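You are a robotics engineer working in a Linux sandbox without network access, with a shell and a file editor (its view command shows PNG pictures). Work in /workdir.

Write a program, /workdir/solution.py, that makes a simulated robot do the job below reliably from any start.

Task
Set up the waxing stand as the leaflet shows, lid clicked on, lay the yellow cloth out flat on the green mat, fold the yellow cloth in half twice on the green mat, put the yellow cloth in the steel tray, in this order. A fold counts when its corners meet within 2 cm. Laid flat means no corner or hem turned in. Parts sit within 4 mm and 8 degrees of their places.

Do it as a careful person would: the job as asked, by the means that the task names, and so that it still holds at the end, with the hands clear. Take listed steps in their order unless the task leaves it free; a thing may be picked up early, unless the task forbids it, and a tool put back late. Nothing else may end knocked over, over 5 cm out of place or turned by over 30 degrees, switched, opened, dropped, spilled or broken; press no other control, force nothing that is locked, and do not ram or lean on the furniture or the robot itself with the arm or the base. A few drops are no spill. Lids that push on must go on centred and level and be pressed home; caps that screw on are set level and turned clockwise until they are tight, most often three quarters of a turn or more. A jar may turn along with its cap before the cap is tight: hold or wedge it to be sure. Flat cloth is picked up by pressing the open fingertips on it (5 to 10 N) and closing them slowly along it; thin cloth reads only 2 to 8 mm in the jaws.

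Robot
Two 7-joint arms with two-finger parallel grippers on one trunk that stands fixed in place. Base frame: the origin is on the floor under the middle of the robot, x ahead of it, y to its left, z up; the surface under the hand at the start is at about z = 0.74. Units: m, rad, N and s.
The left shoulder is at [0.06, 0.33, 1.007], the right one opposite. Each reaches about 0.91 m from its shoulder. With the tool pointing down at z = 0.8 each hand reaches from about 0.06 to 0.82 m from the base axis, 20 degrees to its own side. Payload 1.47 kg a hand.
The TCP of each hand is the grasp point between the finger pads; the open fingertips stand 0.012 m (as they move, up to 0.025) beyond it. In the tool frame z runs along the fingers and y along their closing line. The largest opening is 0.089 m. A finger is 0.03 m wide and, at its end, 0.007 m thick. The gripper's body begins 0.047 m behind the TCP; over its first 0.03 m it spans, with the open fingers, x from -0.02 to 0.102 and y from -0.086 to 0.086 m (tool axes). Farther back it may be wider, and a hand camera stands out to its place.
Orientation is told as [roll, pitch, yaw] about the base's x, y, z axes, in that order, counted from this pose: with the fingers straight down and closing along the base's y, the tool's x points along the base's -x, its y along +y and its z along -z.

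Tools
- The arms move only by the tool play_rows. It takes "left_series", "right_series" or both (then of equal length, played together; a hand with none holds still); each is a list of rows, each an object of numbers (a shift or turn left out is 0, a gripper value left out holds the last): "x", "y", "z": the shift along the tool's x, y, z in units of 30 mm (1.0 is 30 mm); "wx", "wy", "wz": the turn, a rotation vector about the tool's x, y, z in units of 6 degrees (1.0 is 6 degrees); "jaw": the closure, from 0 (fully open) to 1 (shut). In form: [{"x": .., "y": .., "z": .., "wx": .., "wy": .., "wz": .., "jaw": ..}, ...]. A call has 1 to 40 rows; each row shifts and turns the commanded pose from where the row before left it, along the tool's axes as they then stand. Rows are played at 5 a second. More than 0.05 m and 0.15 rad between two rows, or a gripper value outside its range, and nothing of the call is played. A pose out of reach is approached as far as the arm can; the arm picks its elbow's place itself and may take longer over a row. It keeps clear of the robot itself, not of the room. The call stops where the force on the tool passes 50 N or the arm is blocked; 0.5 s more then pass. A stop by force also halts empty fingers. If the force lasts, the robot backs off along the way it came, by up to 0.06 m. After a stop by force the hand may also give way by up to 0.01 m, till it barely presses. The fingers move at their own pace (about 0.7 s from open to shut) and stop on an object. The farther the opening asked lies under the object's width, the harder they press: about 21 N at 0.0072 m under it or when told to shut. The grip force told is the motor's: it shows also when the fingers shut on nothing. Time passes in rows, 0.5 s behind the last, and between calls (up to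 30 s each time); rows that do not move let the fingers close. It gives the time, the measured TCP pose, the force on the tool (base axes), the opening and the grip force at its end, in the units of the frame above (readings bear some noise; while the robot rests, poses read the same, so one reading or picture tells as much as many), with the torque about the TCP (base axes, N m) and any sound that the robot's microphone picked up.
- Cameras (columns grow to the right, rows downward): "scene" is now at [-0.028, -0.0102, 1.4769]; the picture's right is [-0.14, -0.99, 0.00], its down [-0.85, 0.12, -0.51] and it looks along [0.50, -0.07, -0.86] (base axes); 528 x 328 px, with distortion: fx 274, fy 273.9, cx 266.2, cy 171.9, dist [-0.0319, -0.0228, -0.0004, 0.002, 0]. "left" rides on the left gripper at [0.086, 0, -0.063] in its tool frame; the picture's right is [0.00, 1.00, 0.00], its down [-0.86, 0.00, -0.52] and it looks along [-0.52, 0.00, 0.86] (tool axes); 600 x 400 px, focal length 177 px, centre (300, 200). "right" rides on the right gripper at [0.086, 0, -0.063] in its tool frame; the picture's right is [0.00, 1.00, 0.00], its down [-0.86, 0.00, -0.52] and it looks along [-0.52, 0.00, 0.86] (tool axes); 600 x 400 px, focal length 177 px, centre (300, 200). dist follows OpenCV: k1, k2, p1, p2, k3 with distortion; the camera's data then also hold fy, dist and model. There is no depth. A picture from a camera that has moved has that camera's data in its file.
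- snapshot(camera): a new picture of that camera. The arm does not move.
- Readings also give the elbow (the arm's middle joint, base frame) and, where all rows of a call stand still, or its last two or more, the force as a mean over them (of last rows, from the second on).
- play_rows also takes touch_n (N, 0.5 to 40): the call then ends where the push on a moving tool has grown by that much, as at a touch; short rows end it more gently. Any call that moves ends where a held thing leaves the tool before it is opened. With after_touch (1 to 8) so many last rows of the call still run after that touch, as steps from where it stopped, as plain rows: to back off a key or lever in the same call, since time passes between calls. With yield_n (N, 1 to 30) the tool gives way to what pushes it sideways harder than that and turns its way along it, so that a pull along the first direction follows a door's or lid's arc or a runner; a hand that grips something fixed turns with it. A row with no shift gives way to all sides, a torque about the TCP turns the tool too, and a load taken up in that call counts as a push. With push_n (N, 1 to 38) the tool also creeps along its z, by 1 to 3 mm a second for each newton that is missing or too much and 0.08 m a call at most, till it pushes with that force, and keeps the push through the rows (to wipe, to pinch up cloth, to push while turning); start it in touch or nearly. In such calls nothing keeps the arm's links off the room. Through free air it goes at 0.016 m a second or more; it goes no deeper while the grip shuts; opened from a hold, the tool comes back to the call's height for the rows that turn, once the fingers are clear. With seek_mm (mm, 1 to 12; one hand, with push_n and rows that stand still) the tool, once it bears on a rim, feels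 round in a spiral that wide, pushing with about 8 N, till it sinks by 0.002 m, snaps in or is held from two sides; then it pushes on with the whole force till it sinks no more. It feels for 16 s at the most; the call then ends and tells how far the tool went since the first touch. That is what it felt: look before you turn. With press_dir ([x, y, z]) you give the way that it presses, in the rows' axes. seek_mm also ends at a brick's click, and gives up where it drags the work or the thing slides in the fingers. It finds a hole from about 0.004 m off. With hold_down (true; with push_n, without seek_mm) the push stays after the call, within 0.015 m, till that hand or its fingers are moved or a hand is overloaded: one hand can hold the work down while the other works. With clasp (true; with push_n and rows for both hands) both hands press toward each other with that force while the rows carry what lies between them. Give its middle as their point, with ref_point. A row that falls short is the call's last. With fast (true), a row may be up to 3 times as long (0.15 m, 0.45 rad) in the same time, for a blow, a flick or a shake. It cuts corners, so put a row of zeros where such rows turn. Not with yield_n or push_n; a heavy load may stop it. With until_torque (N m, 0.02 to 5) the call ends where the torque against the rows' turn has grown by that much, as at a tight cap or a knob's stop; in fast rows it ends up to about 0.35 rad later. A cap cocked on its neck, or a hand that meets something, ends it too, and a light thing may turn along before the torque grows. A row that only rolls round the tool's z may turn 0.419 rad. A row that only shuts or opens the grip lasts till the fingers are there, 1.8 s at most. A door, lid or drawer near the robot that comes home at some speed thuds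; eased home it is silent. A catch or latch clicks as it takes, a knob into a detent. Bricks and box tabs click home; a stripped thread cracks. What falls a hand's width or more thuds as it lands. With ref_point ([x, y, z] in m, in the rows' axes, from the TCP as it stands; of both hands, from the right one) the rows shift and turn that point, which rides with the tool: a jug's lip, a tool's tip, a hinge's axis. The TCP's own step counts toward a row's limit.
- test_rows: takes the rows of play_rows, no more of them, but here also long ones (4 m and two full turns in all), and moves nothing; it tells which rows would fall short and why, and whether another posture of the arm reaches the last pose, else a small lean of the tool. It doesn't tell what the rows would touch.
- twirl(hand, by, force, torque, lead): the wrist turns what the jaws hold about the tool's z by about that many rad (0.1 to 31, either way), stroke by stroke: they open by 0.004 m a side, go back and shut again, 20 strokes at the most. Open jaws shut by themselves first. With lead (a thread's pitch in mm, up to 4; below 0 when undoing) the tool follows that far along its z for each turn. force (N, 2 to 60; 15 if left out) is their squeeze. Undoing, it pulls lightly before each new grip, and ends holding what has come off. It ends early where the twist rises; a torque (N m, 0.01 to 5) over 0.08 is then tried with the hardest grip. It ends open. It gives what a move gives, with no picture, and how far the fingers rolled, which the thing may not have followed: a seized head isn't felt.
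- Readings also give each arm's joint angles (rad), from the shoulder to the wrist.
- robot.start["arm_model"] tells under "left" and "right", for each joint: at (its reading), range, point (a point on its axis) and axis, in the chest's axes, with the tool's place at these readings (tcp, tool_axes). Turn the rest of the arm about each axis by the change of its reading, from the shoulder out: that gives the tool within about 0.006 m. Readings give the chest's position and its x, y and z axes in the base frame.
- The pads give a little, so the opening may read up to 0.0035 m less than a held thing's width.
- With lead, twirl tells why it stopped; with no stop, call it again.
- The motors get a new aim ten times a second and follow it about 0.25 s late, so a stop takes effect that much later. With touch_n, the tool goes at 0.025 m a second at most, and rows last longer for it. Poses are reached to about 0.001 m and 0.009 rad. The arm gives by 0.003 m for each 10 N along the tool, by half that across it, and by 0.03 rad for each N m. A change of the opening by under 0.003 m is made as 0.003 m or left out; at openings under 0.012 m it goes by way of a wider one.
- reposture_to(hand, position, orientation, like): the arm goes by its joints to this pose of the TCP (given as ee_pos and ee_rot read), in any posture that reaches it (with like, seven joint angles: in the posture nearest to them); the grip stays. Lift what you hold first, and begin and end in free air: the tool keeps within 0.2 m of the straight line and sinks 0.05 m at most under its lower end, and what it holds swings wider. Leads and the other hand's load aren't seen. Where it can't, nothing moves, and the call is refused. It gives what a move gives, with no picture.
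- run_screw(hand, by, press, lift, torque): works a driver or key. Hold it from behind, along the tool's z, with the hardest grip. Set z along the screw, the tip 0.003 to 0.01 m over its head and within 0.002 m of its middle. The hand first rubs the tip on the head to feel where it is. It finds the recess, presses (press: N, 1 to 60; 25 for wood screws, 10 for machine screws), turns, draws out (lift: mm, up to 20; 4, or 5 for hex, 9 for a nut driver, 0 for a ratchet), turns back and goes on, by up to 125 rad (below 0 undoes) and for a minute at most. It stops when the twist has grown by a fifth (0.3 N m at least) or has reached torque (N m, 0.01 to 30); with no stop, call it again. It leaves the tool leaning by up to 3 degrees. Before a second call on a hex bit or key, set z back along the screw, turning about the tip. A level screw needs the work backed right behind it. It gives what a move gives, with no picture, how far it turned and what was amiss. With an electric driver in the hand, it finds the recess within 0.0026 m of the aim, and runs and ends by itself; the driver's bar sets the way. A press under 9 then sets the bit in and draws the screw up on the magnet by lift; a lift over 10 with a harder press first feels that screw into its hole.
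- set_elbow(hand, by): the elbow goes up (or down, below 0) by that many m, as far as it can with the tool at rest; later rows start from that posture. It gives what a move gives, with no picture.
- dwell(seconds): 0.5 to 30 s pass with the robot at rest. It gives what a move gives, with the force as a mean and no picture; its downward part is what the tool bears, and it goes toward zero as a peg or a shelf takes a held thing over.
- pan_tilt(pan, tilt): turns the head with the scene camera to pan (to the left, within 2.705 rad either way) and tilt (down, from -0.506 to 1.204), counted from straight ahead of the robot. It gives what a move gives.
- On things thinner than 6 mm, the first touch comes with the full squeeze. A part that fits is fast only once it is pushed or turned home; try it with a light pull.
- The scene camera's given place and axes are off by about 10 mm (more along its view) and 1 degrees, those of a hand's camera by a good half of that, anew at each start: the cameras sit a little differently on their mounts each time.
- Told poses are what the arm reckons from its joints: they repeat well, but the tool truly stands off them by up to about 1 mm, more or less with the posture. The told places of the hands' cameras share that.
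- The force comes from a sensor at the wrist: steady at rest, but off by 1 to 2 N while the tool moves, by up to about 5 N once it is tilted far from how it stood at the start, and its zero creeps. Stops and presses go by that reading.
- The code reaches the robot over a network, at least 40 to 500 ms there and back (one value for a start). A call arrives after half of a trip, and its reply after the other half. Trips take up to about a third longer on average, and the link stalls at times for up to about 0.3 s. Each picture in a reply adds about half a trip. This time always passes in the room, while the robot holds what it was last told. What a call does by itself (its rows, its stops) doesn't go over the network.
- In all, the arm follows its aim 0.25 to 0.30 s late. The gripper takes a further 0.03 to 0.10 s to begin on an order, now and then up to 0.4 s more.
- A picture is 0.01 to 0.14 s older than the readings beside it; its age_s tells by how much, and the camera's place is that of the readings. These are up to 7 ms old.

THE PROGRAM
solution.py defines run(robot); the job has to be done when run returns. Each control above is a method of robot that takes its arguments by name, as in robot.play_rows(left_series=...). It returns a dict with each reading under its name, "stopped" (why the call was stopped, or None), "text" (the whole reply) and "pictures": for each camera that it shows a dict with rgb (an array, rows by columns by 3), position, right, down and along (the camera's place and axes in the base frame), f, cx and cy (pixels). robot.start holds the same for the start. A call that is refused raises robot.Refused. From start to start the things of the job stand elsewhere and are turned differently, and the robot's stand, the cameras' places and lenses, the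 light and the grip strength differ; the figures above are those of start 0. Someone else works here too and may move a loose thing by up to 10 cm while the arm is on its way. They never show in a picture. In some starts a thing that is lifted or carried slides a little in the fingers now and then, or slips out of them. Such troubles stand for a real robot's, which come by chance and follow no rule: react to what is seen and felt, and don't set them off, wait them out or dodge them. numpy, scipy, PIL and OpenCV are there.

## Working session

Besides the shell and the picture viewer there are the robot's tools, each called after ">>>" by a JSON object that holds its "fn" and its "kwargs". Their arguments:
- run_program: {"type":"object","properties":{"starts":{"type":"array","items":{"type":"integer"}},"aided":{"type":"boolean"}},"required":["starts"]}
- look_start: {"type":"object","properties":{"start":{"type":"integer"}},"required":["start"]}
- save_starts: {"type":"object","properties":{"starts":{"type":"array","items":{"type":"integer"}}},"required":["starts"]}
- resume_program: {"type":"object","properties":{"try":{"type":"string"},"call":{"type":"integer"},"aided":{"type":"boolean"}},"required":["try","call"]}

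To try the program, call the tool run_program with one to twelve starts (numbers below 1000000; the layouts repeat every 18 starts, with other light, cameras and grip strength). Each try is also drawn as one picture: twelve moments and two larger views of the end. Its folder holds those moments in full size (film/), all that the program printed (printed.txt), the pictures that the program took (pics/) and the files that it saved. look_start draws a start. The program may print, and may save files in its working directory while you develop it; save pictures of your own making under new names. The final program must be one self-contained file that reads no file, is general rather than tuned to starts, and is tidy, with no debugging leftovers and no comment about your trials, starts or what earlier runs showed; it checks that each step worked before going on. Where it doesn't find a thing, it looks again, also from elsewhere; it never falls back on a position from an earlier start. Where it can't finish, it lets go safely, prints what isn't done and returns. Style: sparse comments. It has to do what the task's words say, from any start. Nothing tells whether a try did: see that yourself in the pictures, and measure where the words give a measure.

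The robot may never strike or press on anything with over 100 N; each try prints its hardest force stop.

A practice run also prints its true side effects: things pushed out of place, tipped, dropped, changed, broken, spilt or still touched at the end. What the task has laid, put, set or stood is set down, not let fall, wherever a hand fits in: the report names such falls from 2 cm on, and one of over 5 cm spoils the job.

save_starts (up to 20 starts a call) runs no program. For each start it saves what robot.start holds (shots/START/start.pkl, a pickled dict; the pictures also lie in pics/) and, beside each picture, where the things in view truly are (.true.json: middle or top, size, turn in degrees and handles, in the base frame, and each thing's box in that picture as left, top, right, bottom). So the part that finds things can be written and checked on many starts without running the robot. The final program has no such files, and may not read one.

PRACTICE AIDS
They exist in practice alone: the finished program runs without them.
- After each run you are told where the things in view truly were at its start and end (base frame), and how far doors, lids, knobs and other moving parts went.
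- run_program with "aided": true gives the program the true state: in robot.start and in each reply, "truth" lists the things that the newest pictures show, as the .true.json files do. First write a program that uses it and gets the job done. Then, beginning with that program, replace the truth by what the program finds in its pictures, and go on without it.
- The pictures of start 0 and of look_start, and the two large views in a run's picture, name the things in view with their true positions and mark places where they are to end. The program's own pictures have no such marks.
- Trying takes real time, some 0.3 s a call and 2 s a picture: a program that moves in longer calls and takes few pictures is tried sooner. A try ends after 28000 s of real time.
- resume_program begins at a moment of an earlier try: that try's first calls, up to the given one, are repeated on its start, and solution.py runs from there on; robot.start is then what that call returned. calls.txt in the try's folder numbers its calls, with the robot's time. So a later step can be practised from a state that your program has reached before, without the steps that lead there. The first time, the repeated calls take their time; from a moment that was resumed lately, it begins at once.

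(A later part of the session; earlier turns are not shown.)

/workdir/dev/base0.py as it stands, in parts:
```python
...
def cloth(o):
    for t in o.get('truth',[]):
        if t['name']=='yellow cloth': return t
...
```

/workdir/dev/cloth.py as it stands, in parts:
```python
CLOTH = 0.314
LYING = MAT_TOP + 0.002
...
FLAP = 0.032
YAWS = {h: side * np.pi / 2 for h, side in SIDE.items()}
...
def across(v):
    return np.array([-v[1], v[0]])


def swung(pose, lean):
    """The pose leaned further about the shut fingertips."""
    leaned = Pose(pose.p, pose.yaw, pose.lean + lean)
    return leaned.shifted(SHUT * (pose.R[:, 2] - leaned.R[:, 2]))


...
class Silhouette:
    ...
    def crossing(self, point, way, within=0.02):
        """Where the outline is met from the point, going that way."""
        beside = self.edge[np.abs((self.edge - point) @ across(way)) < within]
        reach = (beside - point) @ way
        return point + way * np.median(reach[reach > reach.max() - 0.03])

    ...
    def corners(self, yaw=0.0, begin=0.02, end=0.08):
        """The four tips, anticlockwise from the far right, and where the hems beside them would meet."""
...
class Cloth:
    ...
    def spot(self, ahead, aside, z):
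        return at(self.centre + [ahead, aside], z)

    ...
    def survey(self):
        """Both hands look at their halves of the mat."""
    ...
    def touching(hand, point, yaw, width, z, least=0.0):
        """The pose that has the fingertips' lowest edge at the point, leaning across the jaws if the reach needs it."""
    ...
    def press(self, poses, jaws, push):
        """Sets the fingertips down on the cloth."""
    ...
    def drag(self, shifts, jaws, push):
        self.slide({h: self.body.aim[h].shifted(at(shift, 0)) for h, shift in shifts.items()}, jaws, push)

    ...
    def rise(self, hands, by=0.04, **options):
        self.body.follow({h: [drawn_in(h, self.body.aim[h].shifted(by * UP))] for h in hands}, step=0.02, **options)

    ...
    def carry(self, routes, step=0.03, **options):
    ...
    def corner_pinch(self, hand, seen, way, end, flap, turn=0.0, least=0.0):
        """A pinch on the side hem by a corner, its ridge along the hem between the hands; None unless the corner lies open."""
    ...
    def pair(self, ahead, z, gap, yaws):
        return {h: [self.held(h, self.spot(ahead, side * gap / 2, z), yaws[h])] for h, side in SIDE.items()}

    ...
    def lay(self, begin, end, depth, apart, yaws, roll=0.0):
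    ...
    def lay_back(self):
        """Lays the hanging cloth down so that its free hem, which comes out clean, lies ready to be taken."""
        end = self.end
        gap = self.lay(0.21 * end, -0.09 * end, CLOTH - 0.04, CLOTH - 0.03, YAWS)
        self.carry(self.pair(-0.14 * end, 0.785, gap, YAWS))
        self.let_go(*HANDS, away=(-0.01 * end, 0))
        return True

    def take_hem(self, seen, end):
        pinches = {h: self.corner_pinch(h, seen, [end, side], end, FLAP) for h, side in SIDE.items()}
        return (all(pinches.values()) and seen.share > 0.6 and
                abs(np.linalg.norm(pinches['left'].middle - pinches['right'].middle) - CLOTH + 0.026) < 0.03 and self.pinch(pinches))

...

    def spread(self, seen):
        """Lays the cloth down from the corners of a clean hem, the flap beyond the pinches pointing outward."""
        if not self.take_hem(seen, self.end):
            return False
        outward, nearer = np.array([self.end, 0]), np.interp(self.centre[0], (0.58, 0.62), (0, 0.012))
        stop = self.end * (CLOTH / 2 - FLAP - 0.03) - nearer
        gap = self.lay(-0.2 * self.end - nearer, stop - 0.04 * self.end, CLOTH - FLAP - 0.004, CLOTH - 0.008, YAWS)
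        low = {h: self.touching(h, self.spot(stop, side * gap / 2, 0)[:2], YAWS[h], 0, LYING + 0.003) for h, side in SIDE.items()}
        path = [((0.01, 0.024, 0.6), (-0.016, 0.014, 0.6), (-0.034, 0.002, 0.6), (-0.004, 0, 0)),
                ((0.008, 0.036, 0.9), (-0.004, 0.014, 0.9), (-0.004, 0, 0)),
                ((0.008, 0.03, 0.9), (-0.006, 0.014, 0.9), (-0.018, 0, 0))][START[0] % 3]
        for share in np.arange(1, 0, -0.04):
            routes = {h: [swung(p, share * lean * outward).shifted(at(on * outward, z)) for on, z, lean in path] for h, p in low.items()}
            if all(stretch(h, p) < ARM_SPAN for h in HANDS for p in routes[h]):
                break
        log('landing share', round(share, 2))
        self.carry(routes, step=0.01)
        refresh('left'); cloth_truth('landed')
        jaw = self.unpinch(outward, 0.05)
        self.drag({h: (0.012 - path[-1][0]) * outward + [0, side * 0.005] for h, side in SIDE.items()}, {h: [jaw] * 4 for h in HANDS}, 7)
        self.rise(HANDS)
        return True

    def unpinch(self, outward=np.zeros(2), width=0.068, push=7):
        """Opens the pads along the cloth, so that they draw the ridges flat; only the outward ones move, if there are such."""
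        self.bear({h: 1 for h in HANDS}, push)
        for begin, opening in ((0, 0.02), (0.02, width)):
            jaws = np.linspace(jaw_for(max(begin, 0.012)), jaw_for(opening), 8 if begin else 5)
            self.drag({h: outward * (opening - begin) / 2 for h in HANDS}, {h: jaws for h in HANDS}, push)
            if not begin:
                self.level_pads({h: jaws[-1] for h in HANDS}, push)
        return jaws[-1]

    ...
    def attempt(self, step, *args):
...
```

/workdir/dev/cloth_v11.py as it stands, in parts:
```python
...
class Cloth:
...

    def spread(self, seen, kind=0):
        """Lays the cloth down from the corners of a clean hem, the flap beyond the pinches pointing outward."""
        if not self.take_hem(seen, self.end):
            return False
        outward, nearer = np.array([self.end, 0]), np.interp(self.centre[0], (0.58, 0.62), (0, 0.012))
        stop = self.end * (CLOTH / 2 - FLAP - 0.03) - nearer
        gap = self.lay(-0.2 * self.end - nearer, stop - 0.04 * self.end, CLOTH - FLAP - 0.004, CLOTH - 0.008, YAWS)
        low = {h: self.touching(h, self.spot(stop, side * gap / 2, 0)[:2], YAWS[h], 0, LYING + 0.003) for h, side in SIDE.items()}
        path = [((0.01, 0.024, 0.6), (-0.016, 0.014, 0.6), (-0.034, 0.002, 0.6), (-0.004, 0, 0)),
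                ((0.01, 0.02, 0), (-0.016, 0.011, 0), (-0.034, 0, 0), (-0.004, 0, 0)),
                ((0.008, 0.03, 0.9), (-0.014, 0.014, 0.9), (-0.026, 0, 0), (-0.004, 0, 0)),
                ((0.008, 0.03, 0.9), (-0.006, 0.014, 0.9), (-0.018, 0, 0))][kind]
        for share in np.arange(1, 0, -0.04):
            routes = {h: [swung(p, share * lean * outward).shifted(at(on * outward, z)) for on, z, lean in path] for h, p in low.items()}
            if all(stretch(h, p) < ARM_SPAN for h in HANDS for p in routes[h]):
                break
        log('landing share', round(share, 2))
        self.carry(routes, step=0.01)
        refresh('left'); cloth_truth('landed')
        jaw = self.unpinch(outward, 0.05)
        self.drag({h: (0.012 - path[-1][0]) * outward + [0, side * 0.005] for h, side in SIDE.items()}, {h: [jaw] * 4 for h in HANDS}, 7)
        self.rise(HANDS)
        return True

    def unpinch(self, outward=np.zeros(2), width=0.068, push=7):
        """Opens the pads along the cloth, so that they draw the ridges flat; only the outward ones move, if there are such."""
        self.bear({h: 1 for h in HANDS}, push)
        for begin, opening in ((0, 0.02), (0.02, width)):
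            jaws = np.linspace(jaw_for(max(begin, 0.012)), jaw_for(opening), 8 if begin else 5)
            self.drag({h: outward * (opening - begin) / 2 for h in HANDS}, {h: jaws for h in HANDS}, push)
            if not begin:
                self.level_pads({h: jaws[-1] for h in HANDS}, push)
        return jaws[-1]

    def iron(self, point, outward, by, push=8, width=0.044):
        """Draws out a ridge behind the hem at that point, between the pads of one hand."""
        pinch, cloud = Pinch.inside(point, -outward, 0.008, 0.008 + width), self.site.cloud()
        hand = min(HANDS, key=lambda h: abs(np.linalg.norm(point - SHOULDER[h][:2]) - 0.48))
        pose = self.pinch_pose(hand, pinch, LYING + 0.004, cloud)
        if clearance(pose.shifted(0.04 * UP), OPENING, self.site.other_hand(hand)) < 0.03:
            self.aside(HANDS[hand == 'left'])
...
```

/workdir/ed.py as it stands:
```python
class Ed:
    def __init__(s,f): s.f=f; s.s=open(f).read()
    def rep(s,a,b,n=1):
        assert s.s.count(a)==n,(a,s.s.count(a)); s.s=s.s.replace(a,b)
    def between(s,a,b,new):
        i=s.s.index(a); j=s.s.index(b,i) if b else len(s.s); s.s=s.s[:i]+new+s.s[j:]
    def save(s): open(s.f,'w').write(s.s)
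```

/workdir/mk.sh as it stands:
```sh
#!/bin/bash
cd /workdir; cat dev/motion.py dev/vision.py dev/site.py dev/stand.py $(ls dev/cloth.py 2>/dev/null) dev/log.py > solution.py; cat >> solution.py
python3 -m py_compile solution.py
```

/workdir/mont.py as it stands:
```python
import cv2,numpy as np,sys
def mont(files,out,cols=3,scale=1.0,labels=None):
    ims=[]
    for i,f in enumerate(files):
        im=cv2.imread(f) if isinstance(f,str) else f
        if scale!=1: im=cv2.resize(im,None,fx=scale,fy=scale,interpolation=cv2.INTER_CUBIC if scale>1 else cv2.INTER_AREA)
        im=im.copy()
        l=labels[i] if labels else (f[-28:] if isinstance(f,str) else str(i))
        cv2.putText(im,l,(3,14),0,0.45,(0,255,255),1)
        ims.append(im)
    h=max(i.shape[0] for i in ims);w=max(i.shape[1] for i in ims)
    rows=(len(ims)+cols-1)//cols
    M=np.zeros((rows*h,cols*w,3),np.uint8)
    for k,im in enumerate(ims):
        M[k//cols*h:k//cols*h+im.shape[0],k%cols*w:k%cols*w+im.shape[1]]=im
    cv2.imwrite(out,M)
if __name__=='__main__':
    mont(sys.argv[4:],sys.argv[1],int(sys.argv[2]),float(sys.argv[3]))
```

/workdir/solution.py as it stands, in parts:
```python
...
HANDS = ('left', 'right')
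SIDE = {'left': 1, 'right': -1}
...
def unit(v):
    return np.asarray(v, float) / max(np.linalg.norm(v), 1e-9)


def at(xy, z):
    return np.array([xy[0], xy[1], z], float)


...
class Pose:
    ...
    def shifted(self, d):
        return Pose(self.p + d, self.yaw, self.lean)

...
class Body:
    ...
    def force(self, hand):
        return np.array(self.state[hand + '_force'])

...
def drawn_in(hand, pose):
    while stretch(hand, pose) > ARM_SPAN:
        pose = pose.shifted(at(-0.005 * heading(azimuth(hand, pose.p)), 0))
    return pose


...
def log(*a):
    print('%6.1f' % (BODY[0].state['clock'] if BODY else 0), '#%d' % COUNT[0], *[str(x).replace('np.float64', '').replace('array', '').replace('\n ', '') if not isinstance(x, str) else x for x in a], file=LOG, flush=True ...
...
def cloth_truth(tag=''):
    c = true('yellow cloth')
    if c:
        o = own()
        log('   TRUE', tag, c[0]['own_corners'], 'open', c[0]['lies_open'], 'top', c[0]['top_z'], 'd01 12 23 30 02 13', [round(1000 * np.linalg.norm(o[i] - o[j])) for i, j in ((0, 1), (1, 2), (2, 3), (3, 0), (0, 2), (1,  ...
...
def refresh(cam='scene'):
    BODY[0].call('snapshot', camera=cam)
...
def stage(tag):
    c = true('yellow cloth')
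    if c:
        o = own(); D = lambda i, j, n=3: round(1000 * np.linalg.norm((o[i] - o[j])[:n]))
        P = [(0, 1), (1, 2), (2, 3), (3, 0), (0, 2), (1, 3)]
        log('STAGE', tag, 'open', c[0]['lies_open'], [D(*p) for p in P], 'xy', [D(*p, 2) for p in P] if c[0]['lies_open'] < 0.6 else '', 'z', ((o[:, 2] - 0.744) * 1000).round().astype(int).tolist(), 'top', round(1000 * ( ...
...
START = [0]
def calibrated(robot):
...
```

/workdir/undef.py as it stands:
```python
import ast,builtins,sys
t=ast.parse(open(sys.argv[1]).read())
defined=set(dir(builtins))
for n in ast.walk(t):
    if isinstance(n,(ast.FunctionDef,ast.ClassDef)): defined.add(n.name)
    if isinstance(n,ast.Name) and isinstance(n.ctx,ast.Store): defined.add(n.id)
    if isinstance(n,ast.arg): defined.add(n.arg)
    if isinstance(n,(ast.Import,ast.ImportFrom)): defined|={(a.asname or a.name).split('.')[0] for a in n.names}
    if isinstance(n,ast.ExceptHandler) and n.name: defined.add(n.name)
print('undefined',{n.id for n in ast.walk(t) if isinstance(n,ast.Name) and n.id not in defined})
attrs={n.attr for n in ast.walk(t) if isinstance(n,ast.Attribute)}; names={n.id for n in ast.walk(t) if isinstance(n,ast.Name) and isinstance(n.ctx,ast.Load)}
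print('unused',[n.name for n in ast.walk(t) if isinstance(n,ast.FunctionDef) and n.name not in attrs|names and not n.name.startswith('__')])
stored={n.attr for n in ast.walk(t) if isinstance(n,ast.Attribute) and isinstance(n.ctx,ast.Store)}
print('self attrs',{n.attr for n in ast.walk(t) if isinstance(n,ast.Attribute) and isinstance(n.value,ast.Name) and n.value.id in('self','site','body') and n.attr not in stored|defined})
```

```bash
cd /workdir; cp dev/cloth.py dev/cloth_v12.py; cat > e1.py <<'EOF'
from ed import Ed
e=Ed('dev/cloth.py')
e.rep('''        self.carry(self.pair(-0.14 * end, 0.785, gap, YAWS))''','''        self.carry(self.pair(-0.14 if end > 0 else min(0.18, 0.82 - self.centre[0]), 0.785, gap, YAWS))''')
e.rep('''    def take_hem(self, seen, end):
        pinches = {h: self.corner_pinch(h, seen, [end, side], end, FLAP)''','''    def take_hem(self, seen, end, flap=FLAP):
        pinches = {h: self.corner_pinch(h, seen, [end, side], end, flap)''')
e.between('    def spread(self','    def unpinch','''    def spread(self, seen, kind=0):
        """Lays the cloth down from the corners of a clean hem, the flap beyond the pinches pointing outward."""
        flap, path = [(0.032, ((0.036, 0.028, 0), (0, 0.001, 0))),
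                      (0.047, ((0.052, 0.043, 0), (0, 0.001, 0))),
                      (0.032, ((0.026, 0.03, 0.9), (0.012, 0.014, 0.9), (0, 0, 0))),
                      (0.047, ((0.04, 0.034, 0.6), (0.008, 0.008, 0.6), (0, 0, 0)))][kind]
        if not self.take_hem(seen, self.end, flap):
            return False
        outward = np.array([self.end, 0])
        stop = self.end * (CLOTH / 2 - flap - 0.055 - path[0][0])
        gap = self.lay(-0.22 * self.end, stop + (path[0][0] - 0.045) * self.end, CLOTH - flap - 0.004, CLOTH - 0.014, YAWS)
        low = {h: self.touching(h, self.spot(stop, side * gap / 2, 0)[:2], YAWS[h], 0, LYING + 0.003) for h, side in SIDE.items()}
        self.carry({h: [drawn_in(h, swung(p, lean * outward).shifted(at(on * outward, z))) for on, z, lean in path] for h, p in low.items()}, step=0.01)
        refresh('left'); cloth_truth('landed')
        self.unpinch(outward, 0.04)
        self.rise(HANDS)
        return True

    def tug(self, seen, end, goal, push=7):
        """Drags the cloth by the two corners of a hem, under shut fingertips, till that hem lies so far from the mat's middle."""
        meets = seen.corners()[1][[1, 0] if end > 0 else [2, 3]]
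        left = unit(meets[0] - meets[1])
        outward, bent = -end * across(left), CLOTH + 0.004 - np.linalg.norm(meets[0] - meets[1])
        aside = meets.mean(0)[1] + np.clip(self.centre[1] - meets.mean(0)[1], -0.012, 0.012)
        poses, shifts, jaws = {}, {}, {h: [1] * 3 for h in HANDS}
        for (hand, side), corner in zip(SIDE.items(), meets):
            point = seen.crossing(corner - side * 0.02 * left, outward, 0.008) - 0.009 * outward
            there = np.array([min(self.centre[0] + end * (goal - 0.009), 0.86), aside + side * (CLOTH / 2 - 0.018)])
            leaned = [self.touching(hand, p, YAWS[hand], 0, LYING + 0.004).shifted(at(point - p, 0)) for p in (point, there)]
            poses[hand], shifts[hand] = max(leaned, key=lambda p: np.linalg.norm(p.lean)), there - point
        log('tug', end, 'bent', round(1000 * bent), [(s * 1000).round() for s in shifts.values()])
        self.press(poses, {h: 1 for h in HANDS}, push)
        apart = {h: side * np.clip(bent / 2, 0.002, 0.012) * left for h, side in SIDE.items()}
        self.drag(apart, jaws, push)
        rows = int(np.linalg.norm(shifts['left']) / 0.008) + 2
        self.drag({h: shifts[h] - apart[h] for h in HANDS}, {h: [1] * rows for h in HANDS}, push)
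        log('  tugged', [self.body.force(h) for h in HANDS])
        self.rise(HANDS)
        return True

''')
e.save()
EOF
python3 e1.py
cat > dev/run_exp.py <<'EOF'
@guarded
def run(robot):
    b,site,c=calibrated(robot)
    k=[0,1,2,3,5,8,9,10,11,13,15,17].index(START[0]); seen=None; end=c.end; H=CLOTH/2
    def do(tag,step,*a):
        ok=c.attempt(step,*a); s=c.survey(); stage(tag); return ok,s
    for count in range(2):
        ok,seen=do('rough',c.open_up,count>0)
        if seen.share>0.6: break
    else: return
    for i in range(2):
        ok,seen=do('UNROLL',c.tug,seen,end,H+(0.075 if end>0 else 0.012))
        if b.state['clock']>360: return
        kind=(k+2*i)%4
        ok,seen=do('spread%d'%kind,c.spread,seen,kind)
        if ok:
            ok,seen=do('tug',c.tug,seen,end,H+0.005)
            if seen.share<0.995 and b.state['clock']<330:
                ok,seen=do('back',c.tug,seen,-end,H+(0.03 if end>0 else 0.065))
                ok,seen=do('tug',c.tug,seen,end,H+0.005)
        if b.state['clock']>350: return
        ok,seen=do('rough',c.turn_round,seen)
        if not ok: return
EOF
./mk.sh < dev/run_exp.py; python3 undef.py solution.py
```

```text
undefined set()
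unused ['variant', 'verbose', 'on_level', 'set_up', 'finish']
self attrs set()
```

>>> {"fn": "run_program", "kwargs": {"starts": [0,1,2,3,5,8,9,10,11,13,15,17], "aided": true}}

```text
start 0: the program ran to its end; ended at 413 s after 212 calls; force stops 2, the hardest at 50 N; side effects: none; picture: runs/113_start0/film.png
truly, at the start (base frame, m): wax pot middle [0.537, 0.386, 0.769], turned -16.0 degrees; felt dauber middle [0.383, 0.382, 0.777], turned -5.0 degrees; billet rest middle [0.43, 0.245, 0.767], turned 23.0 degrees; billet rest middle [0.6, 0.287, 0.767], turned -104.0 degrees; sample billet middle [0.55, 0.465, 0.752], turned 175.0 degrees; pot lid middle [0.51, 0.237, 0.748], turned -161.0 degrees; yellow cloth middle [0.429, -0.445, 0.763], its own corners [[0.423, -0.402, 0.745], [0.339, -0.497, 0.774], [0.42, -0.467, 0.774], [0.565, -0.412, 0.741]], 28% lying open; green mat top [0.435, -0.055, 0.743], turned -90.0 degrees; wax tray top [0.403, -0.431, 0.744], turned -117.0 degrees; steel tray middle [0.403, -0.431, 0.752], turned -117.0 degrees; leaflet middle [0.789, 0.153, 0.873], turned -90.0 degrees
truly, at the end (base frame, m): wax pot middle [0.537, 0.386, 0.769], turned -16.0 degrees; felt dauber middle [0.383, 0.382, 0.777], turned -5.0 degrees; billet rest middle [0.43, 0.245, 0.767], turned 23.0 degrees; billet rest middle [0.6, 0.287, 0.767], turned -104.0 degrees; sample billet middle [0.55, 0.465, 0.752], turned 175.0 degrees; pot lid middle [0.51, 0.237, 0.748], turned -161.0 degrees; yellow cloth middle [0.439, -0.066, 0.745], its own corners [[0.601, 0.085, 0.744], [0.288, 0.093, 0.744], [0.283, -0.224, 0.744], [0.593, -0.201, 0.75]], 92% lying open; green mat top [0.435, -0.055, 0.743], turned -90.0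 degrees; wax tray top [0.403, -0.431, 0.744], turned -117.0 degrees; steel tray middle [0.403, -0.431, 0.752], turned -117.0 degrees; leaflet middle [0.789, 0.153, 0.873], turned -90.0 degrees

start 1: the program ran to its end; ended at 415 s after 166 calls; force stops 0; side effects: none; picture: runs/113_start1/film.png
truly, at the start (base frame, m): wax pot middle [0.611, 0.297, 0.769], turned 100.0 degrees; felt dauber middle [0.787, 0.364, 0.777], turned -57.0 degrees; billet rest middle [0.67, 0.366, 0.767], turned 3.0 degrees; billet rest middle [0.548, 0.354, 0.767], turned 21.0 degrees; sample billet middle [0.752, 0.532, 0.752], turned 158.0 degrees; pot lid middle [0.632, 0.469, 0.748], turned 85.0 degrees; yellow cloth middle [0.579, -0.31, 0.763], its own corners [[0.543, -0.287, 0.745], [0.561, -0.412, 0.774], [0.59, -0.331, 0.774], [0.642, -0.185, 0.741]], 28% lying open; green mat top [0.585, 0.045, 0.743], turned -90.0 degrees; steel tray middle [0.551, -0.322, 0.752], turned -67.0 degrees
truly, at the end (base frame, m): wax pot middle [0.611, 0.297, 0.769], turned 100.0 degrees; felt dauber middle [0.787, 0.364, 0.777], turned -57.0 degrees; billet rest middle [0.67, 0.366, 0.767], turned 3.0 degrees; billet rest middle [0.548, 0.354, 0.767], turned 21.0 degrees; sample billet middle [0.752, 0.532, 0.752], turned 158.0 degrees; pot lid middle [0.632, 0.469, 0.748], turned 85.0 degrees; yellow cloth middle [0.569, 0.037, 0.744], its own corners [[0.726, -0.122, 0.744], [0.727, 0.191, 0.744], [0.41, 0.193, 0.744], [0.408, -0.119, 0.745]], 100% lying open; green mat top [0.585, 0.045, 0.743], turned -90.0 degrees; wax tray top [0.551, -0.322, 0.744], turned -67.0 degrees; steel tray middle [0.551, -0.322, 0.752], turned -67.0 degrees; leaflet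 middle [0.961, 0.299, 0.873], turned -91.0 degrees

start 2: the program ran to its end; ended at 392 s after 206 calls; force stops 0; side effects: none; picture: runs/113_start2/film.png
truly, at the start (base frame, m): wax pot middle [0.701, 0.365, 0.769], turned 83.0 degrees; felt dauber middle [0.529, 0.352, 0.777], turned 49.0 degrees; billet rest middle [0.607, 0.37, 0.767], turned 159.0 degrees; billet rest middle [0.496, 0.576, 0.767], turned -34.0 degrees; sample billet middle [0.61, 0.521, 0.752], turned -78.0 degrees; pot lid middle [0.716, 0.48, 0.748], turned 97.0 degrees; yellow cloth middle [0.589, -0.305, 0.763], its own corners [[0.555, -0.279, 0.745], [0.562, -0.406, 0.774], [0.598, -0.327, 0.775], [0.662, -0.186, 0.741]], 28% lying open; green mat top [0.535, 0.045, 0.743], turned -90.0 degrees; steel tray middle [0.56, -0.314, 0.752], turned -72.0 degrees
truly, at the end (base frame, m): wax pot middle [0.701, 0.365, 0.769], turned 83.0 degrees; felt dauber middle [0.529, 0.352, 0.777], turned 49.0 degrees; billet rest middle [0.607, 0.37, 0.767], turned 159.0 degrees; billet rest middle [0.496, 0.576, 0.767], turned -34.0 degrees; sample billet middle [0.61, 0.521, 0.752], turned -78.0 degrees; pot lid middle [0.716, 0.48, 0.748], turned 97.0 degrees; yellow cloth middle [0.536, 0.037, 0.744], its own corners [[0.691, -0.122, 0.744], [0.693, 0.196, 0.744], [0.376, 0.192, 0.744], [0.374, -0.118, 0.744]], 98% lying open; green mat top [0.535, 0.045, 0.743], turned -90.0 degrees; wax tray top [0.56, -0.314, 0.744], turned -72.0 degrees; steel tray middle [0.56, -0.314, 0.752], turned -72.0 degrees; leaflet middle [0.874, 0.447, 0.873], turned -88.0 degrees

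start 3: the program ran to its end; ended at 357 s after 162 calls; force stops 1, the hardest at 50 N; side effects: none; picture: runs/113_start3/film.png
truly, at the start (base frame, m): wax pot middle [0.668, 0.324, 0.769], turned -151.0 degrees; felt dauber middle [0.482, 0.424, 0.777], turned -149.0 degrees; billet rest middle [0.518, 0.512, 0.767], turned -102.0 degrees; billet rest middle [0.57, 0.411, 0.767], turned -175.0 degrees; sample billet middle [0.655, 0.567, 0.752], turned -101.0 degrees; pot lid middle [0.642, 0.42, 0.748], turned -179.0 degrees; yellow cloth middle [0.484, -0.259, 0.763], its own corners [[0.457, -0.226, 0.745], [0.436, -0.351, 0.774], [0.489, -0.282, 0.774], [0.582, -0.158, 0.741]], 28% lying open; green mat top [0.485, 0.095, 0.743], turned -90.0 degrees; wax tray top [0.454, -0.261, 0.744], turned -84.0 degrees; steel tray middle [0.454, -0.261, 0.752], turned -84.0 degrees; leaflet middle [0.832, 0.356, 0.873], turned -86.0 degrees
truly, at the end (base frame, m): wax pot middle [0.668, 0.324, 0.769], turned -151.0 degrees; felt dauber middle [0.482, 0.424, 0.777], turned -149.0 degrees; billet rest middle [0.518, 0.512, 0.767], turned -102.0 degrees; billet rest middle [0.57, 0.411, 0.767], turned -175.0 degrees; sample billet middle [0.655, 0.567, 0.752], turned -101.0 degrees; pot lid middle [0.642, 0.42, 0.748], turned -179.0 degrees; yellow cloth middle [0.493, 0.079, 0.744], its own corners [[0.649, -0.081, 0.744], [0.646, 0.237, 0.754], [0.332, 0.236, 0.744], [0.332, -0.077, 0.744]], 99% lying open; green mat top [0.485, 0.095, 0.743], turned -90.0 degrees; wax tray top [0.454, -0.261, 0.744], turned -84.0 degrees; steel tray middle [0.454, -0.261, 0.752], turned -84.0 degrees; leaflet middle [0.832, 0.356, 0.873],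 turned -86.0 degrees

start 5: the program ran to its end; ended at 368 s after 167 calls; force stops 0; side effects: none; picture: runs/113_start5/film.png
truly, at the start (base frame, m): wax pot middle [0.645, 0.593, 0.769], turned 171.0 degrees; felt dauber middle [0.558, 0.319, 0.777], turned 96.0 degrees; billet rest middle [0.49, 0.291, 0.767], turned -19.0 degrees; billet rest middle [0.683, 0.303, 0.767], turned 90.0 degrees; sample billet middle [0.665, 0.46, 0.752], turned 140.0 degrees; pot lid middle [0.53, 0.524, 0.748], turned 108.0 degrees; yellow cloth middle [0.611, -0.279, 0.763], its own corners [[0.587, -0.243, 0.745], [0.553, -0.365, 0.774], [0.613, -0.302, 0.774], [0.719, -0.189, 0.741]], 28% lying open; green mat top [0.535, 0.045, 0.743], turned -90.0 degrees; wax tray top [0.581, -0.278, 0.744], turned -90.0 degrees; steel tray middle [0.581, -0.278, 0.752], turned -90.0 degrees
truly, at the end (base frame, m): wax pot middle [0.645, 0.593, 0.769], turned 171.0 degrees; felt dauber middle [0.558, 0.319, 0.777], turned 96.0 degrees; billet rest middle [0.49, 0.291, 0.767], turned -19.0 degrees; billet rest middle [0.683, 0.303, 0.767], turned 90.0 degrees; sample billet middle [0.665, 0.46, 0.752], turned 140.0 degrees; pot lid middle [0.53, 0.524, 0.748], turned 108.0 degrees; yellow cloth middle [0.527, 0.038, 0.744], its own corners [[0.683, -0.12, 0.744], [0.683, 0.197, 0.744], [0.366, 0.195, 0.744], [0.367, -0.117, 0.745]], 100% lying open; green mat top [0.535, 0.045, 0.743], turned -90.0 degrees; wax tray top [0.581, -0.278, 0.744], turned -90.0 degrees; steel tray middle [0.581, -0.278, 0.752], turned -90.0 degrees; leaflet middle [0.892, 0.435, 0.873], turned -91.0 degrees

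start 8: the program ran to its end; ended at 401 s after 205 calls; force stops 0; side effects: none; picture: runs/113_start8/film.png
truly, at the start (base frame, m): wax pot middle [0.471, 0.232, 0.769], turned -89.0 degrees; felt dauber middle [0.387, 0.569, 0.777], turned -8.0 degrees; billet rest middle [0.611, 0.266, 0.767], turned -148.0 degrees; billet rest middle [0.477, 0.403, 0.767], turned 87.0 degrees; sample billet middle [0.57, 0.505, 0.752], turned 125.0 degrees; pot lid middle [0.507, 0.325, 0.748], turned -149.0 degrees; yellow cloth middle [0.564, -0.359, 0.763], its own corners [[0.53, -0.333, 0.745], [0.536, -0.46, 0.774], [0.573, -0.382, 0.775], [0.639, -0.241, 0.741]], 28% lying open; green mat top [0.485, -0.005, 0.743], turned -90.0 degrees; wax tray top [0.535, -0.368, 0.744], turned -72.0 degrees; steel tray middle [0.535, -0.368, 0.752], turned -72.0 degrees
truly, at the end (base frame, m): wax pot middle [0.471, 0.232, 0.769], turned -89.0 degrees; felt dauber middle [0.387, 0.569, 0.777], turned -8.0 degrees; billet rest middle [0.611, 0.266, 0.767], turned -148.0 degrees; billet rest middle [0.477, 0.403, 0.767], turned 87.0 degrees; sample billet middle [0.57, 0.505, 0.752], turned 125.0 degrees; pot lid middle [0.507, 0.325, 0.748], turned -149.0 degrees; yellow cloth middle [0.493, -0.014, 0.744], its own corners [[0.648, -0.174, 0.744], [0.65, 0.145, 0.744], [0.331, 0.142, 0.744], [0.33, -0.165, 0.744]], 97% lying open; green mat top [0.485, -0.005, 0.743], turned -90.0 degrees; wax tray top [0.535, -0.368, 0.744], turned -72.0 degrees; steel tray middle [0.535, -0.368, 0.752], turned -72.0 degrees; leaflet middle [0.845, 0.336, 0.873], turned -94.0 degrees

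start 9: the program ran to its end; ended at 351 s after 173 calls; force stops 0; side effects: none; picture: runs/113_start9/film.png
truly, at the start (base frame, m): wax pot middle [0.485, 0.148, 0.769], turned -152.0 degrees; felt dauber middle [0.293, 0.392, 0.777], turned 164.0 degrees; billet rest middle [0.426, 0.244, 0.767], turned 126.0 degrees; billet rest middle [0.558, 0.216, 0.767], turned 167.0 degrees; sample billet middle [0.392, 0.393, 0.752], turned 78.0 degrees; pot lid middle [0.371, 0.15, 0.748], turned 165.0 degrees; yellow cloth middle [0.448, -0.466, 0.763], its own corners [[0.429, -0.427, 0.745], [0.38, -0.544, 0.774], [0.447, -0.49, 0.774], [0.566, -0.39, 0.741]], 28% lying open; green mat top [0.385, -0.105, 0.743], turned -90.0 degrees; leaflet middle [0.729, 0.172, 0.873], turned -80.0 degrees; steel tray middle [0.418, -0.461, 0.752], turned -98.0 degrees
truly, at the end (base frame, m): wax pot middle [0.485, 0.148, 0.769], turned -152.0 degrees; felt dauber middle [0.293, 0.392, 0.777], turned 164.0 degrees; billet rest middle [0.426, 0.244, 0.767], turned 126.0 degrees; billet rest middle [0.558, 0.216, 0.767], turned 167.0 degrees; sample billet middle [0.392, 0.393, 0.752], turned 78.0 degrees; pot lid middle [0.371, 0.15, 0.748], turned 165.0 degrees; yellow cloth middle [0.396, -0.11, 0.745], its own corners [[0.56, 0.035, 0.744], [0.245, 0.048, 0.745], [0.239, -0.266, 0.744], [0.554, -0.267, 0.744]], 94% lying open; green mat top [0.385, -0.105, 0.743], turned -90.0 degrees; wax tray top [0.418, -0.461, 0.744], turned -98.0 degrees; steel tray middle [0.418, -0.461, 0.752], turned -98.0 degrees; leaflet middle [0.729, 0.172, 0.873], turned -80.0 degrees

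start 10: the program ran to its end; ended at 409 s after 181 calls; force stops 0; side effects: none; picture: runs/113_start10/film.png
truly, at the start (base frame, m): wax pot middle [0.689, 0.415, 0.769], turned -100.0 degrees; felt dauber middle [0.52, 0.531, 0.777], turned 131.0 degrees; billet rest middle [0.529, 0.301, 0.767], turned -112.0 degrees; billet rest middle [0.659, 0.318, 0.767], turned -106.0 degrees; sample billet middle [0.657, 0.25, 0.752], turned 3.0 degrees; pot lid middle [0.588, 0.406, 0.748], turned 67.0 degrees; yellow cloth middle [0.496, -0.368, 0.763], its own corners [[0.472, -0.333, 0.745], [0.438, -0.454, 0.774], [0.498, -0.392, 0.774], [0.604, -0.28, 0.741]], 28% lying open; green mat top [0.535, -0.005, 0.743], turned -90.0 degrees; steel tray middle [0.466, -0.368, 0.752], turned -91.0 degrees
truly, at the end (base frame, m): wax pot middle [0.689, 0.415, 0.769], turned -100.0 degrees; felt dauber middle [0.52, 0.531, 0.777], turned 131.0 degrees; billet rest middle [0.529, 0.301, 0.767], turned -112.0 degrees; billet rest middle [0.659, 0.318, 0.767], turned -106.0 degrees; sample billet middle [0.657, 0.25, 0.752], turned 3.0 degrees; pot lid middle [0.588, 0.406, 0.748], turned 67.0 degrees; yellow cloth middle [0.514, -0.011, 0.745], its own corners [[0.363, 0.143, 0.744], [0.366, -0.169, 0.744], [0.616, -0.162, 0.76], [0.568, 0.141, 0.752]], 83% lying open; green mat top [0.535, -0.005, 0.743], turned -90.0 degrees; wax tray top [0.466, -0.368, 0.744], turned -91.0 degrees; steel tray middle [0.466, -0.368, 0.752], turned -91.0 degrees; leaflet middle [0.901, 0.297, 0.873], turned -87.0 degrees

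start 11: the program ran to its end; ended at 440 s after 190 calls; force stops 0; side effects: none; picture: runs/113_start11/film.png
truly, at the start (base frame, m): wax pot middle [0.614, 0.203, 0.769], turned -5.0 degrees; felt dauber middle [0.618, 0.379, 0.777], turned 164.0 degrees; billet rest middle [0.637, 0.287, 0.767], turned -31.0 degrees; billet rest middle [0.711, 0.268, 0.767], turned 129.0 degrees; sample billet middle [0.748, 0.431, 0.752], turned -36.0 degrees; pot lid middle [0.711, 0.193, 0.748], turned 0.0 degrees; yellow cloth middle [0.639, -0.41, 0.763], its own corners [[0.602, -0.388, 0.745], [0.623, -0.513, 0.774], [0.651, -0.431, 0.774], [0.699, -0.283, 0.741]], 28% lying open; green mat top [0.585, -0.055, 0.743], turned -90.0 degrees; steel tray middle [0.612, -0.422, 0.752], turned -66.0 degrees
truly, at the end (base frame, m): wax pot middle [0.614, 0.203, 0.769], turned -5.0 degrees; felt dauber middle [0.618, 0.379, 0.777], turned 164.0 degrees; billet rest middle [0.637, 0.287, 0.767], turned -31.0 degrees; billet rest middle [0.711, 0.268, 0.767], turned 129.0 degrees; sample billet middle [0.748, 0.431, 0.752], turned -36.0 degrees; pot lid middle [0.711, 0.193, 0.748], turned 0.0 degrees; yellow cloth middle [0.578, -0.059, 0.745], its own corners [[0.736, -0.216, 0.744], [0.732, 0.103, 0.744], [0.414, 0.086, 0.744], [0.418, -0.212, 0.745]], 94% lying open; green mat top [0.585, -0.055, 0.743], turned -90.0 degrees; wax tray top [0.612, -0.422, 0.744], turned -66.0 degrees; steel tray middle [0.612, -0.422, 0.752], turned -66.0 degrees; leaflet middle [0.943, 0.22, 0.873], turned -92.0 degrees

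start 13: the program ran to its end; ended at 413 s after 215 calls; force stops 0; side effects: none; picture: runs/113_start13/film.png
truly, at the start (base frame, m): wax pot middle [0.39, 0.065, 0.769], turned 144.0 degrees; felt dauber middle [0.352, 0.239, 0.777], turned 171.0 degrees; billet rest middle [0.474, 0.129, 0.767], turned 16.0 degrees; billet rest middle [0.513, 0.044, 0.767], turned 92.0 degrees; sample billet middle [0.462, 0.292, 0.752], turned -26.0 degrees; pot lid middle [0.39, 0.167, 0.748], turned 93.0 degrees; yellow cloth middle [0.413, -0.595, 0.763], its own corners [[0.402, -0.554, 0.745], [0.33, -0.658, 0.774], [0.407, -0.618, 0.774], [0.544, -0.546, 0.741]], 28% lying open; green mat top [0.385, -0.205, 0.743], turned -90.0 degrees; wax tray top [0.385, -0.585, 0.744], turned -110.0 degrees; steel tray middle [0.385, -0.585, 0.752], turned -110.0 degrees; leaflet middle [0.706, 0.082, 0.873], turned -84.0 degrees
truly, at the end (base frame, m): wax pot middle [0.39, 0.065, 0.769], turned 144.0 degrees; felt dauber middle [0.352, 0.239, 0.777], turned 171.0 degrees; billet rest middle [0.474, 0.129, 0.767], turned 16.0 degrees; billet rest middle [0.513, 0.044, 0.767], turned 92.0 degrees; sample billet middle [0.462, 0.292, 0.752], turned -26.0 degrees; pot lid middle [0.39, 0.167, 0.748], turned 93.0 degrees; yellow cloth middle [0.398, -0.218, 0.745], its own corners [[0.244, -0.377, 0.744], [0.241, -0.06, 0.744], [0.557, -0.062, 0.744], [0.559, -0.37, 0.747]], 98% lying open; green mat top [0.385, -0.205, 0.743], turned -90.0 degrees; wax tray top [0.385, -0.585, 0.744], turned -110.0 degrees; steel tray middle [0.385, -0.585, 0.752], turned -110.0 degrees; leaflet middle [0.715, 0.083, 0.873], turned -82.0 degrees

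start 15: the program ran to its end; ended at 399 s after 193 calls; force stops 0; side effects: none; picture: runs/113_start15/film.png
truly, at the start (base frame, m): wax pot middle [0.618, 0.297, 0.769], turned -79.0 degrees; felt dauber middle [0.806, 0.278, 0.777], turned -155.0 degrees; billet rest middle [0.751, 0.431, 0.767], turned -137.0 degrees; billet rest middle [0.618, 0.213, 0.767], turned -84.0 degrees; sample billet middle [0.627, 0.474, 0.752], turned 157.0 degrees; pot lid middle [0.714, 0.281, 0.748], turned 77.0 degrees; yellow cloth middle [0.678, -0.36, 0.763], its own corners [[0.659, -0.321, 0.745], [0.608, -0.437, 0.774], [0.676, -0.383, 0.774], [0.797, -0.286, 0.741]], 28% lying open; green mat top [0.635, -0.005, 0.743], turned -90.0 degrees; wax tray top [0.648, -0.355, 0.744], turned -99.0 degrees
truly, at the end (base frame, m): wax pot middle [0.618, 0.297, 0.769], turned -79.0 degrees; felt dauber middle [0.806, 0.278, 0.777], turned -155.0 degrees; billet rest middle [0.751, 0.431, 0.767], turned -137.0 degrees; billet rest middle [0.618, 0.213, 0.767], turned -84.0 degrees; sample billet middle [0.627, 0.474, 0.752], turned 157.0 degrees; pot lid middle [0.714, 0.281, 0.748], turned 77.0 degrees; yellow cloth middle [0.616, -0.016, 0.745], its own corners [[0.765, -0.162, 0.744], [0.776, 0.139, 0.744], [0.457, 0.142, 0.744], [0.46, -0.172, 0.745]], 97% lying open; green mat top [0.635, -0.005, 0.743], turned -90.0 degrees; wax tray top [0.648, -0.355, 0.744], turned -99.0 degrees; steel tray middle [0.648, -0.355, 0.752], turned -99.0 degrees; leaflet middle [0.982, 0.374, 0.873], turned -94.0 degrees

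start 17: the program ran to its end; ended at 314 s after 154 calls; force stops 0; side effects: none; picture: runs/113_start17/film.png
truly, at the start (base frame, m): wax pot middle [0.663, 0.2, 0.769], turned -87.0 degrees; felt dauber middle [0.683, 0.424, 0.777], turned 177.0 degrees; billet rest middle [0.796, 0.21, 0.767], turned 28.0 degrees; billet rest middle [0.88, 0.437, 0.767], turned -88.0 degrees; sample billet middle [0.722, 0.504, 0.752], turned 179.0 degrees; pot lid middle [0.678, 0.349, 0.748], turned 13.0 degrees; yellow cloth middle [0.692, -0.397, 0.763], its own corners [[0.659, -0.37, 0.745], [0.662, -0.496, 0.774], [0.7, -0.42, 0.775], [0.769, -0.28, 0.741]], 28% lying open; green mat top [0.685, -0.055, 0.743], turned -90.0 degrees; wax tray top [0.663, -0.405, 0.744], turned -74.0 degrees
truly, at the end (base frame, m): wax pot middle [0.663, 0.2, 0.769], turned -87.0 degrees; felt dauber middle [0.683, 0.424, 0.777], turned 177.0 degrees; billet rest middle [0.796, 0.21, 0.767], turned 28.0 degrees; billet rest middle [0.88, 0.437, 0.767], turned -88.0 degrees; sample billet middle [0.722, 0.504, 0.752], turned 179.0 degrees; pot lid middle [0.678, 0.349, 0.748], turned 13.0 degrees; yellow cloth middle [0.663, -0.056, 0.745], its own corners [[0.822, -0.201, 0.744], [0.8, 0.112, 0.744], [0.511, 0.094, 0.744], [0.512, -0.221, 0.744]], 95% lying open; green mat top [0.685, -0.055, 0.743], turned -90.0 degrees; wax tray top [0.663, -0.405, 0.744], turned -74.0 degrees; steel tray middle [0.663, -0.405, 0.752], turned -74.0 degrees
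```

```bash
cd /workdir; ./st.sh 113
```

```text
== 113_start0 
  #67 rough 0.82/15 UNROLL 0.85/13 spread0 0.87/25 tug 0.92/18 FORCE FORCE back 0.93/23 tug 0.91/21 
  #158 rough 0.9/26 UNROLL 0.98/15 spread2 0.86/26 tug 0.92/18
== 113_start1 
  #93 rough 0.84/18 UNROLL 0.86/17 spread1 0.8/11 tug 0.98/12 
  #157 rough 0.87/25 UNROLL 1.0/5
== 113_start10 slipped open_up the hands are in the way of each other 
  #82 rough 0.35/48 
  #172 rough 0.8/16 UNROLL 0.83/16
== 113_start11 
  #72 rough 0.82/14 UNROLL 0.83/12 spread0 0.87/13 tug 1.0/10 
  #139 rough 0.9/26 UNROLL 1.0/8 spread2 0.83/15 tug 0.94/26
== 113_start13 
  #67 rough 0.81/12 UNROLL 0.82/10 spread1 0.72/18 tug 0.87/31 back 0.9/30 tug 0.96/13 
  #160 rough 0.9/25 UNROLL 1.0/5 unwind right [ 0.26 0.48 -0.44 1.96 -2.88 -0.79 1.24] spread3 0.76/19 tug 0.98/13
== 113_start15 
  #93 rough 0.84/13 UNROLL 0.86/17 spread2 0.71/15 tug 0.79/23 <reach x1> back 0.8/15 tug 0.82/25 
  #184 rough 0.83/25 UNROLL 0.97/19
== 113_start17 
  #71 rough 0.81/18 UNROLL 0.84/13 spread3 0.63/28 tug 0.9/18 <reach x5> slipped tug the hand does not get to the cloth back 0.9/18 tug 0.95/16 <reach x3> slipped turn_round the hand does not get to the cloth 
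  #154 rough 0.95/16
== 113_start2 
  #69 rough 0.85/6 UNROLL 0.87/5 spread2 0.91/17 tug 0.98/13 back 0.99/8 tug 0.99/12 
  #154 rough 0.9/26 UNROLL 1.0/10 spread0 0.85/16 tug 0.98/12
== 113_start3 
  #93 rough 0.82/22 UNROLL 0.83/22 spread3 0.81/16 tug 0.95/17 back 0.96/14 FORCE tug 0.99/11
== 113_start5 
  #90 rough 0.78/30 UNROLL 0.86/14 spread0 0.84/14 tug 0.97/10 
  #158 rough 0.9/24 UNROLL 1.0/12
== 113_start8 
  #68 rough 0.86/9 UNROLL 0.87/9 spread1 0.78/21 tug 0.98/14 back 1.0/3 tug 1.0/7 
  #154 rough 0.9/25 UNROLL 1.0/5 spread3 0.83/16 tug 0.97/13
== 113_start9 
  #83 rough 0.81/25 UNROLL 0.87/22 spread2 0.79/14 tug 0.87/33 back 0.9/32 tug 0.94/24
```

```bash
cd /workdir; python3 sr.py 6 0.6 113_0:6,7 113_1:4,5 113_11:4,5 113_2:6,7 113_5:4,5 113_15:6,7 113_13:6,7 113_8:6,7 113_1:0,1 113_11:0,1 113_9:0,1 113_5:0,1; grep -h -B2 -A1 "force on" runs/113_start{0,3}/log.txt | cut -c1-200; grep -h "unwind" -B12 runs/113_start13/log.txt | cut -c1-180
```

```text
 244.5 #115 STAGE tug open 0.92 [313, 313, 253, 313, 446, 395] xy  z [0, 0, 0, 0] top 18
 244.5 #115 tug -1 bent 0 [([-26., -11.]), ([ -0., -12.])]
 250.3 #118    >> play_rows ['stopped in row 5 (right hand): the force on the tool passed its limit at 50 N (the readings are from after the stop); the commanded pose is now the measured one']
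 255.4 #121    >> play_rows ['stopped in row 2 (right hand): the force on the tool passed its limit at 50 N (the readings are from after the stop); the commanded pose is now the measured one']
 257.5 #122   tugged [([3.9, 2.4, 7.2]), ([-0.4,  3.6,  5.7])]
--
 337.1 #151 STAGE back open 0.96 [315, 304, 316, 318, 452, 433] xy  z [0, 8, 0, 0] top 14
 337.1 #151 tug -1 bent -1 [([-18.,  11.]), ([-42.,  11.])]
 343.8 #154    >> play_rows ['stopped in row 5 (left hand): the force on the tool passed its limit at 50 N (the readings are from after the stop); the commanded pose is now the measured one']
 352.1 #158   tugged [([ 2.9, -1.7,  6.8]), ([ 4.1, -1.8,  6.9])]
 351.1 #180    TRUE  [[0.329, -0.378, 0.744], [0.322, -0.061, 0.744], [0.607, -0.059, 0.741], [0.607, -0.375, 0.742]] open 0.92 top 0.762 d01 12 23 30 02 13 [317, 285, 316, 278, 42
 358.8 #184 hanging 0.291 room 0.048 0.0 [(0.2), (1.5)]
 358.8 #184    TRUE  [[0.225, -0.37, 0.772], [0.228, -0.056, 0.771], [0.238, -0.054, 0.986], [0.246, -0.37, 0.987]] open 0.06 top 1.034 d01 12 23 30 02 13 [314, 215, 316, 216, 382,
 363.1 #187 laid
 363.1 #187    TRUE  [[0.217, -0.37, 0.744], [0.233, -0.057, 0.744], [0.417, -0.055, 0.766], [0.422, -0.368, 0.765]] open 0.68 top 0.814 d01 12 23 30 02 13 [313, 185, 313, 206, 374
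 369.2 #190    elbow right -0.16 play_rows
 371.0 #192    TRUE landed [[0.22, -0.371, 0.744], [0.233, -0.058, 0.744], [0.452, -0.056, 0.744], [0.451, -0.368, 0.745]] open 0.73 top 0.764 d01 12 23 30 02 13 [313, 219, 312, 23
 375.4 #194   imbalance [ 0.43 -1.  ] [(6.7), (6.5)]
 376.8 #195   imbalance [ 0.05 -0.45] [(6.6), (7.3)]
 378.3 #196   imbalance [-0.45 -0.3 ] [(6.7), (7.2)]
 379.8 #197   imbalance [ 0.43 -0.8 ] [(6.7), (7.3)]
 381.3 #198   imbalance [0.4  0.35] [(6.7), (7.0)]
 387.3 #201 STAGE unwind right [ 0.26  0.48 -0.44  1.96 -2.88 -0.79  1.24]
```

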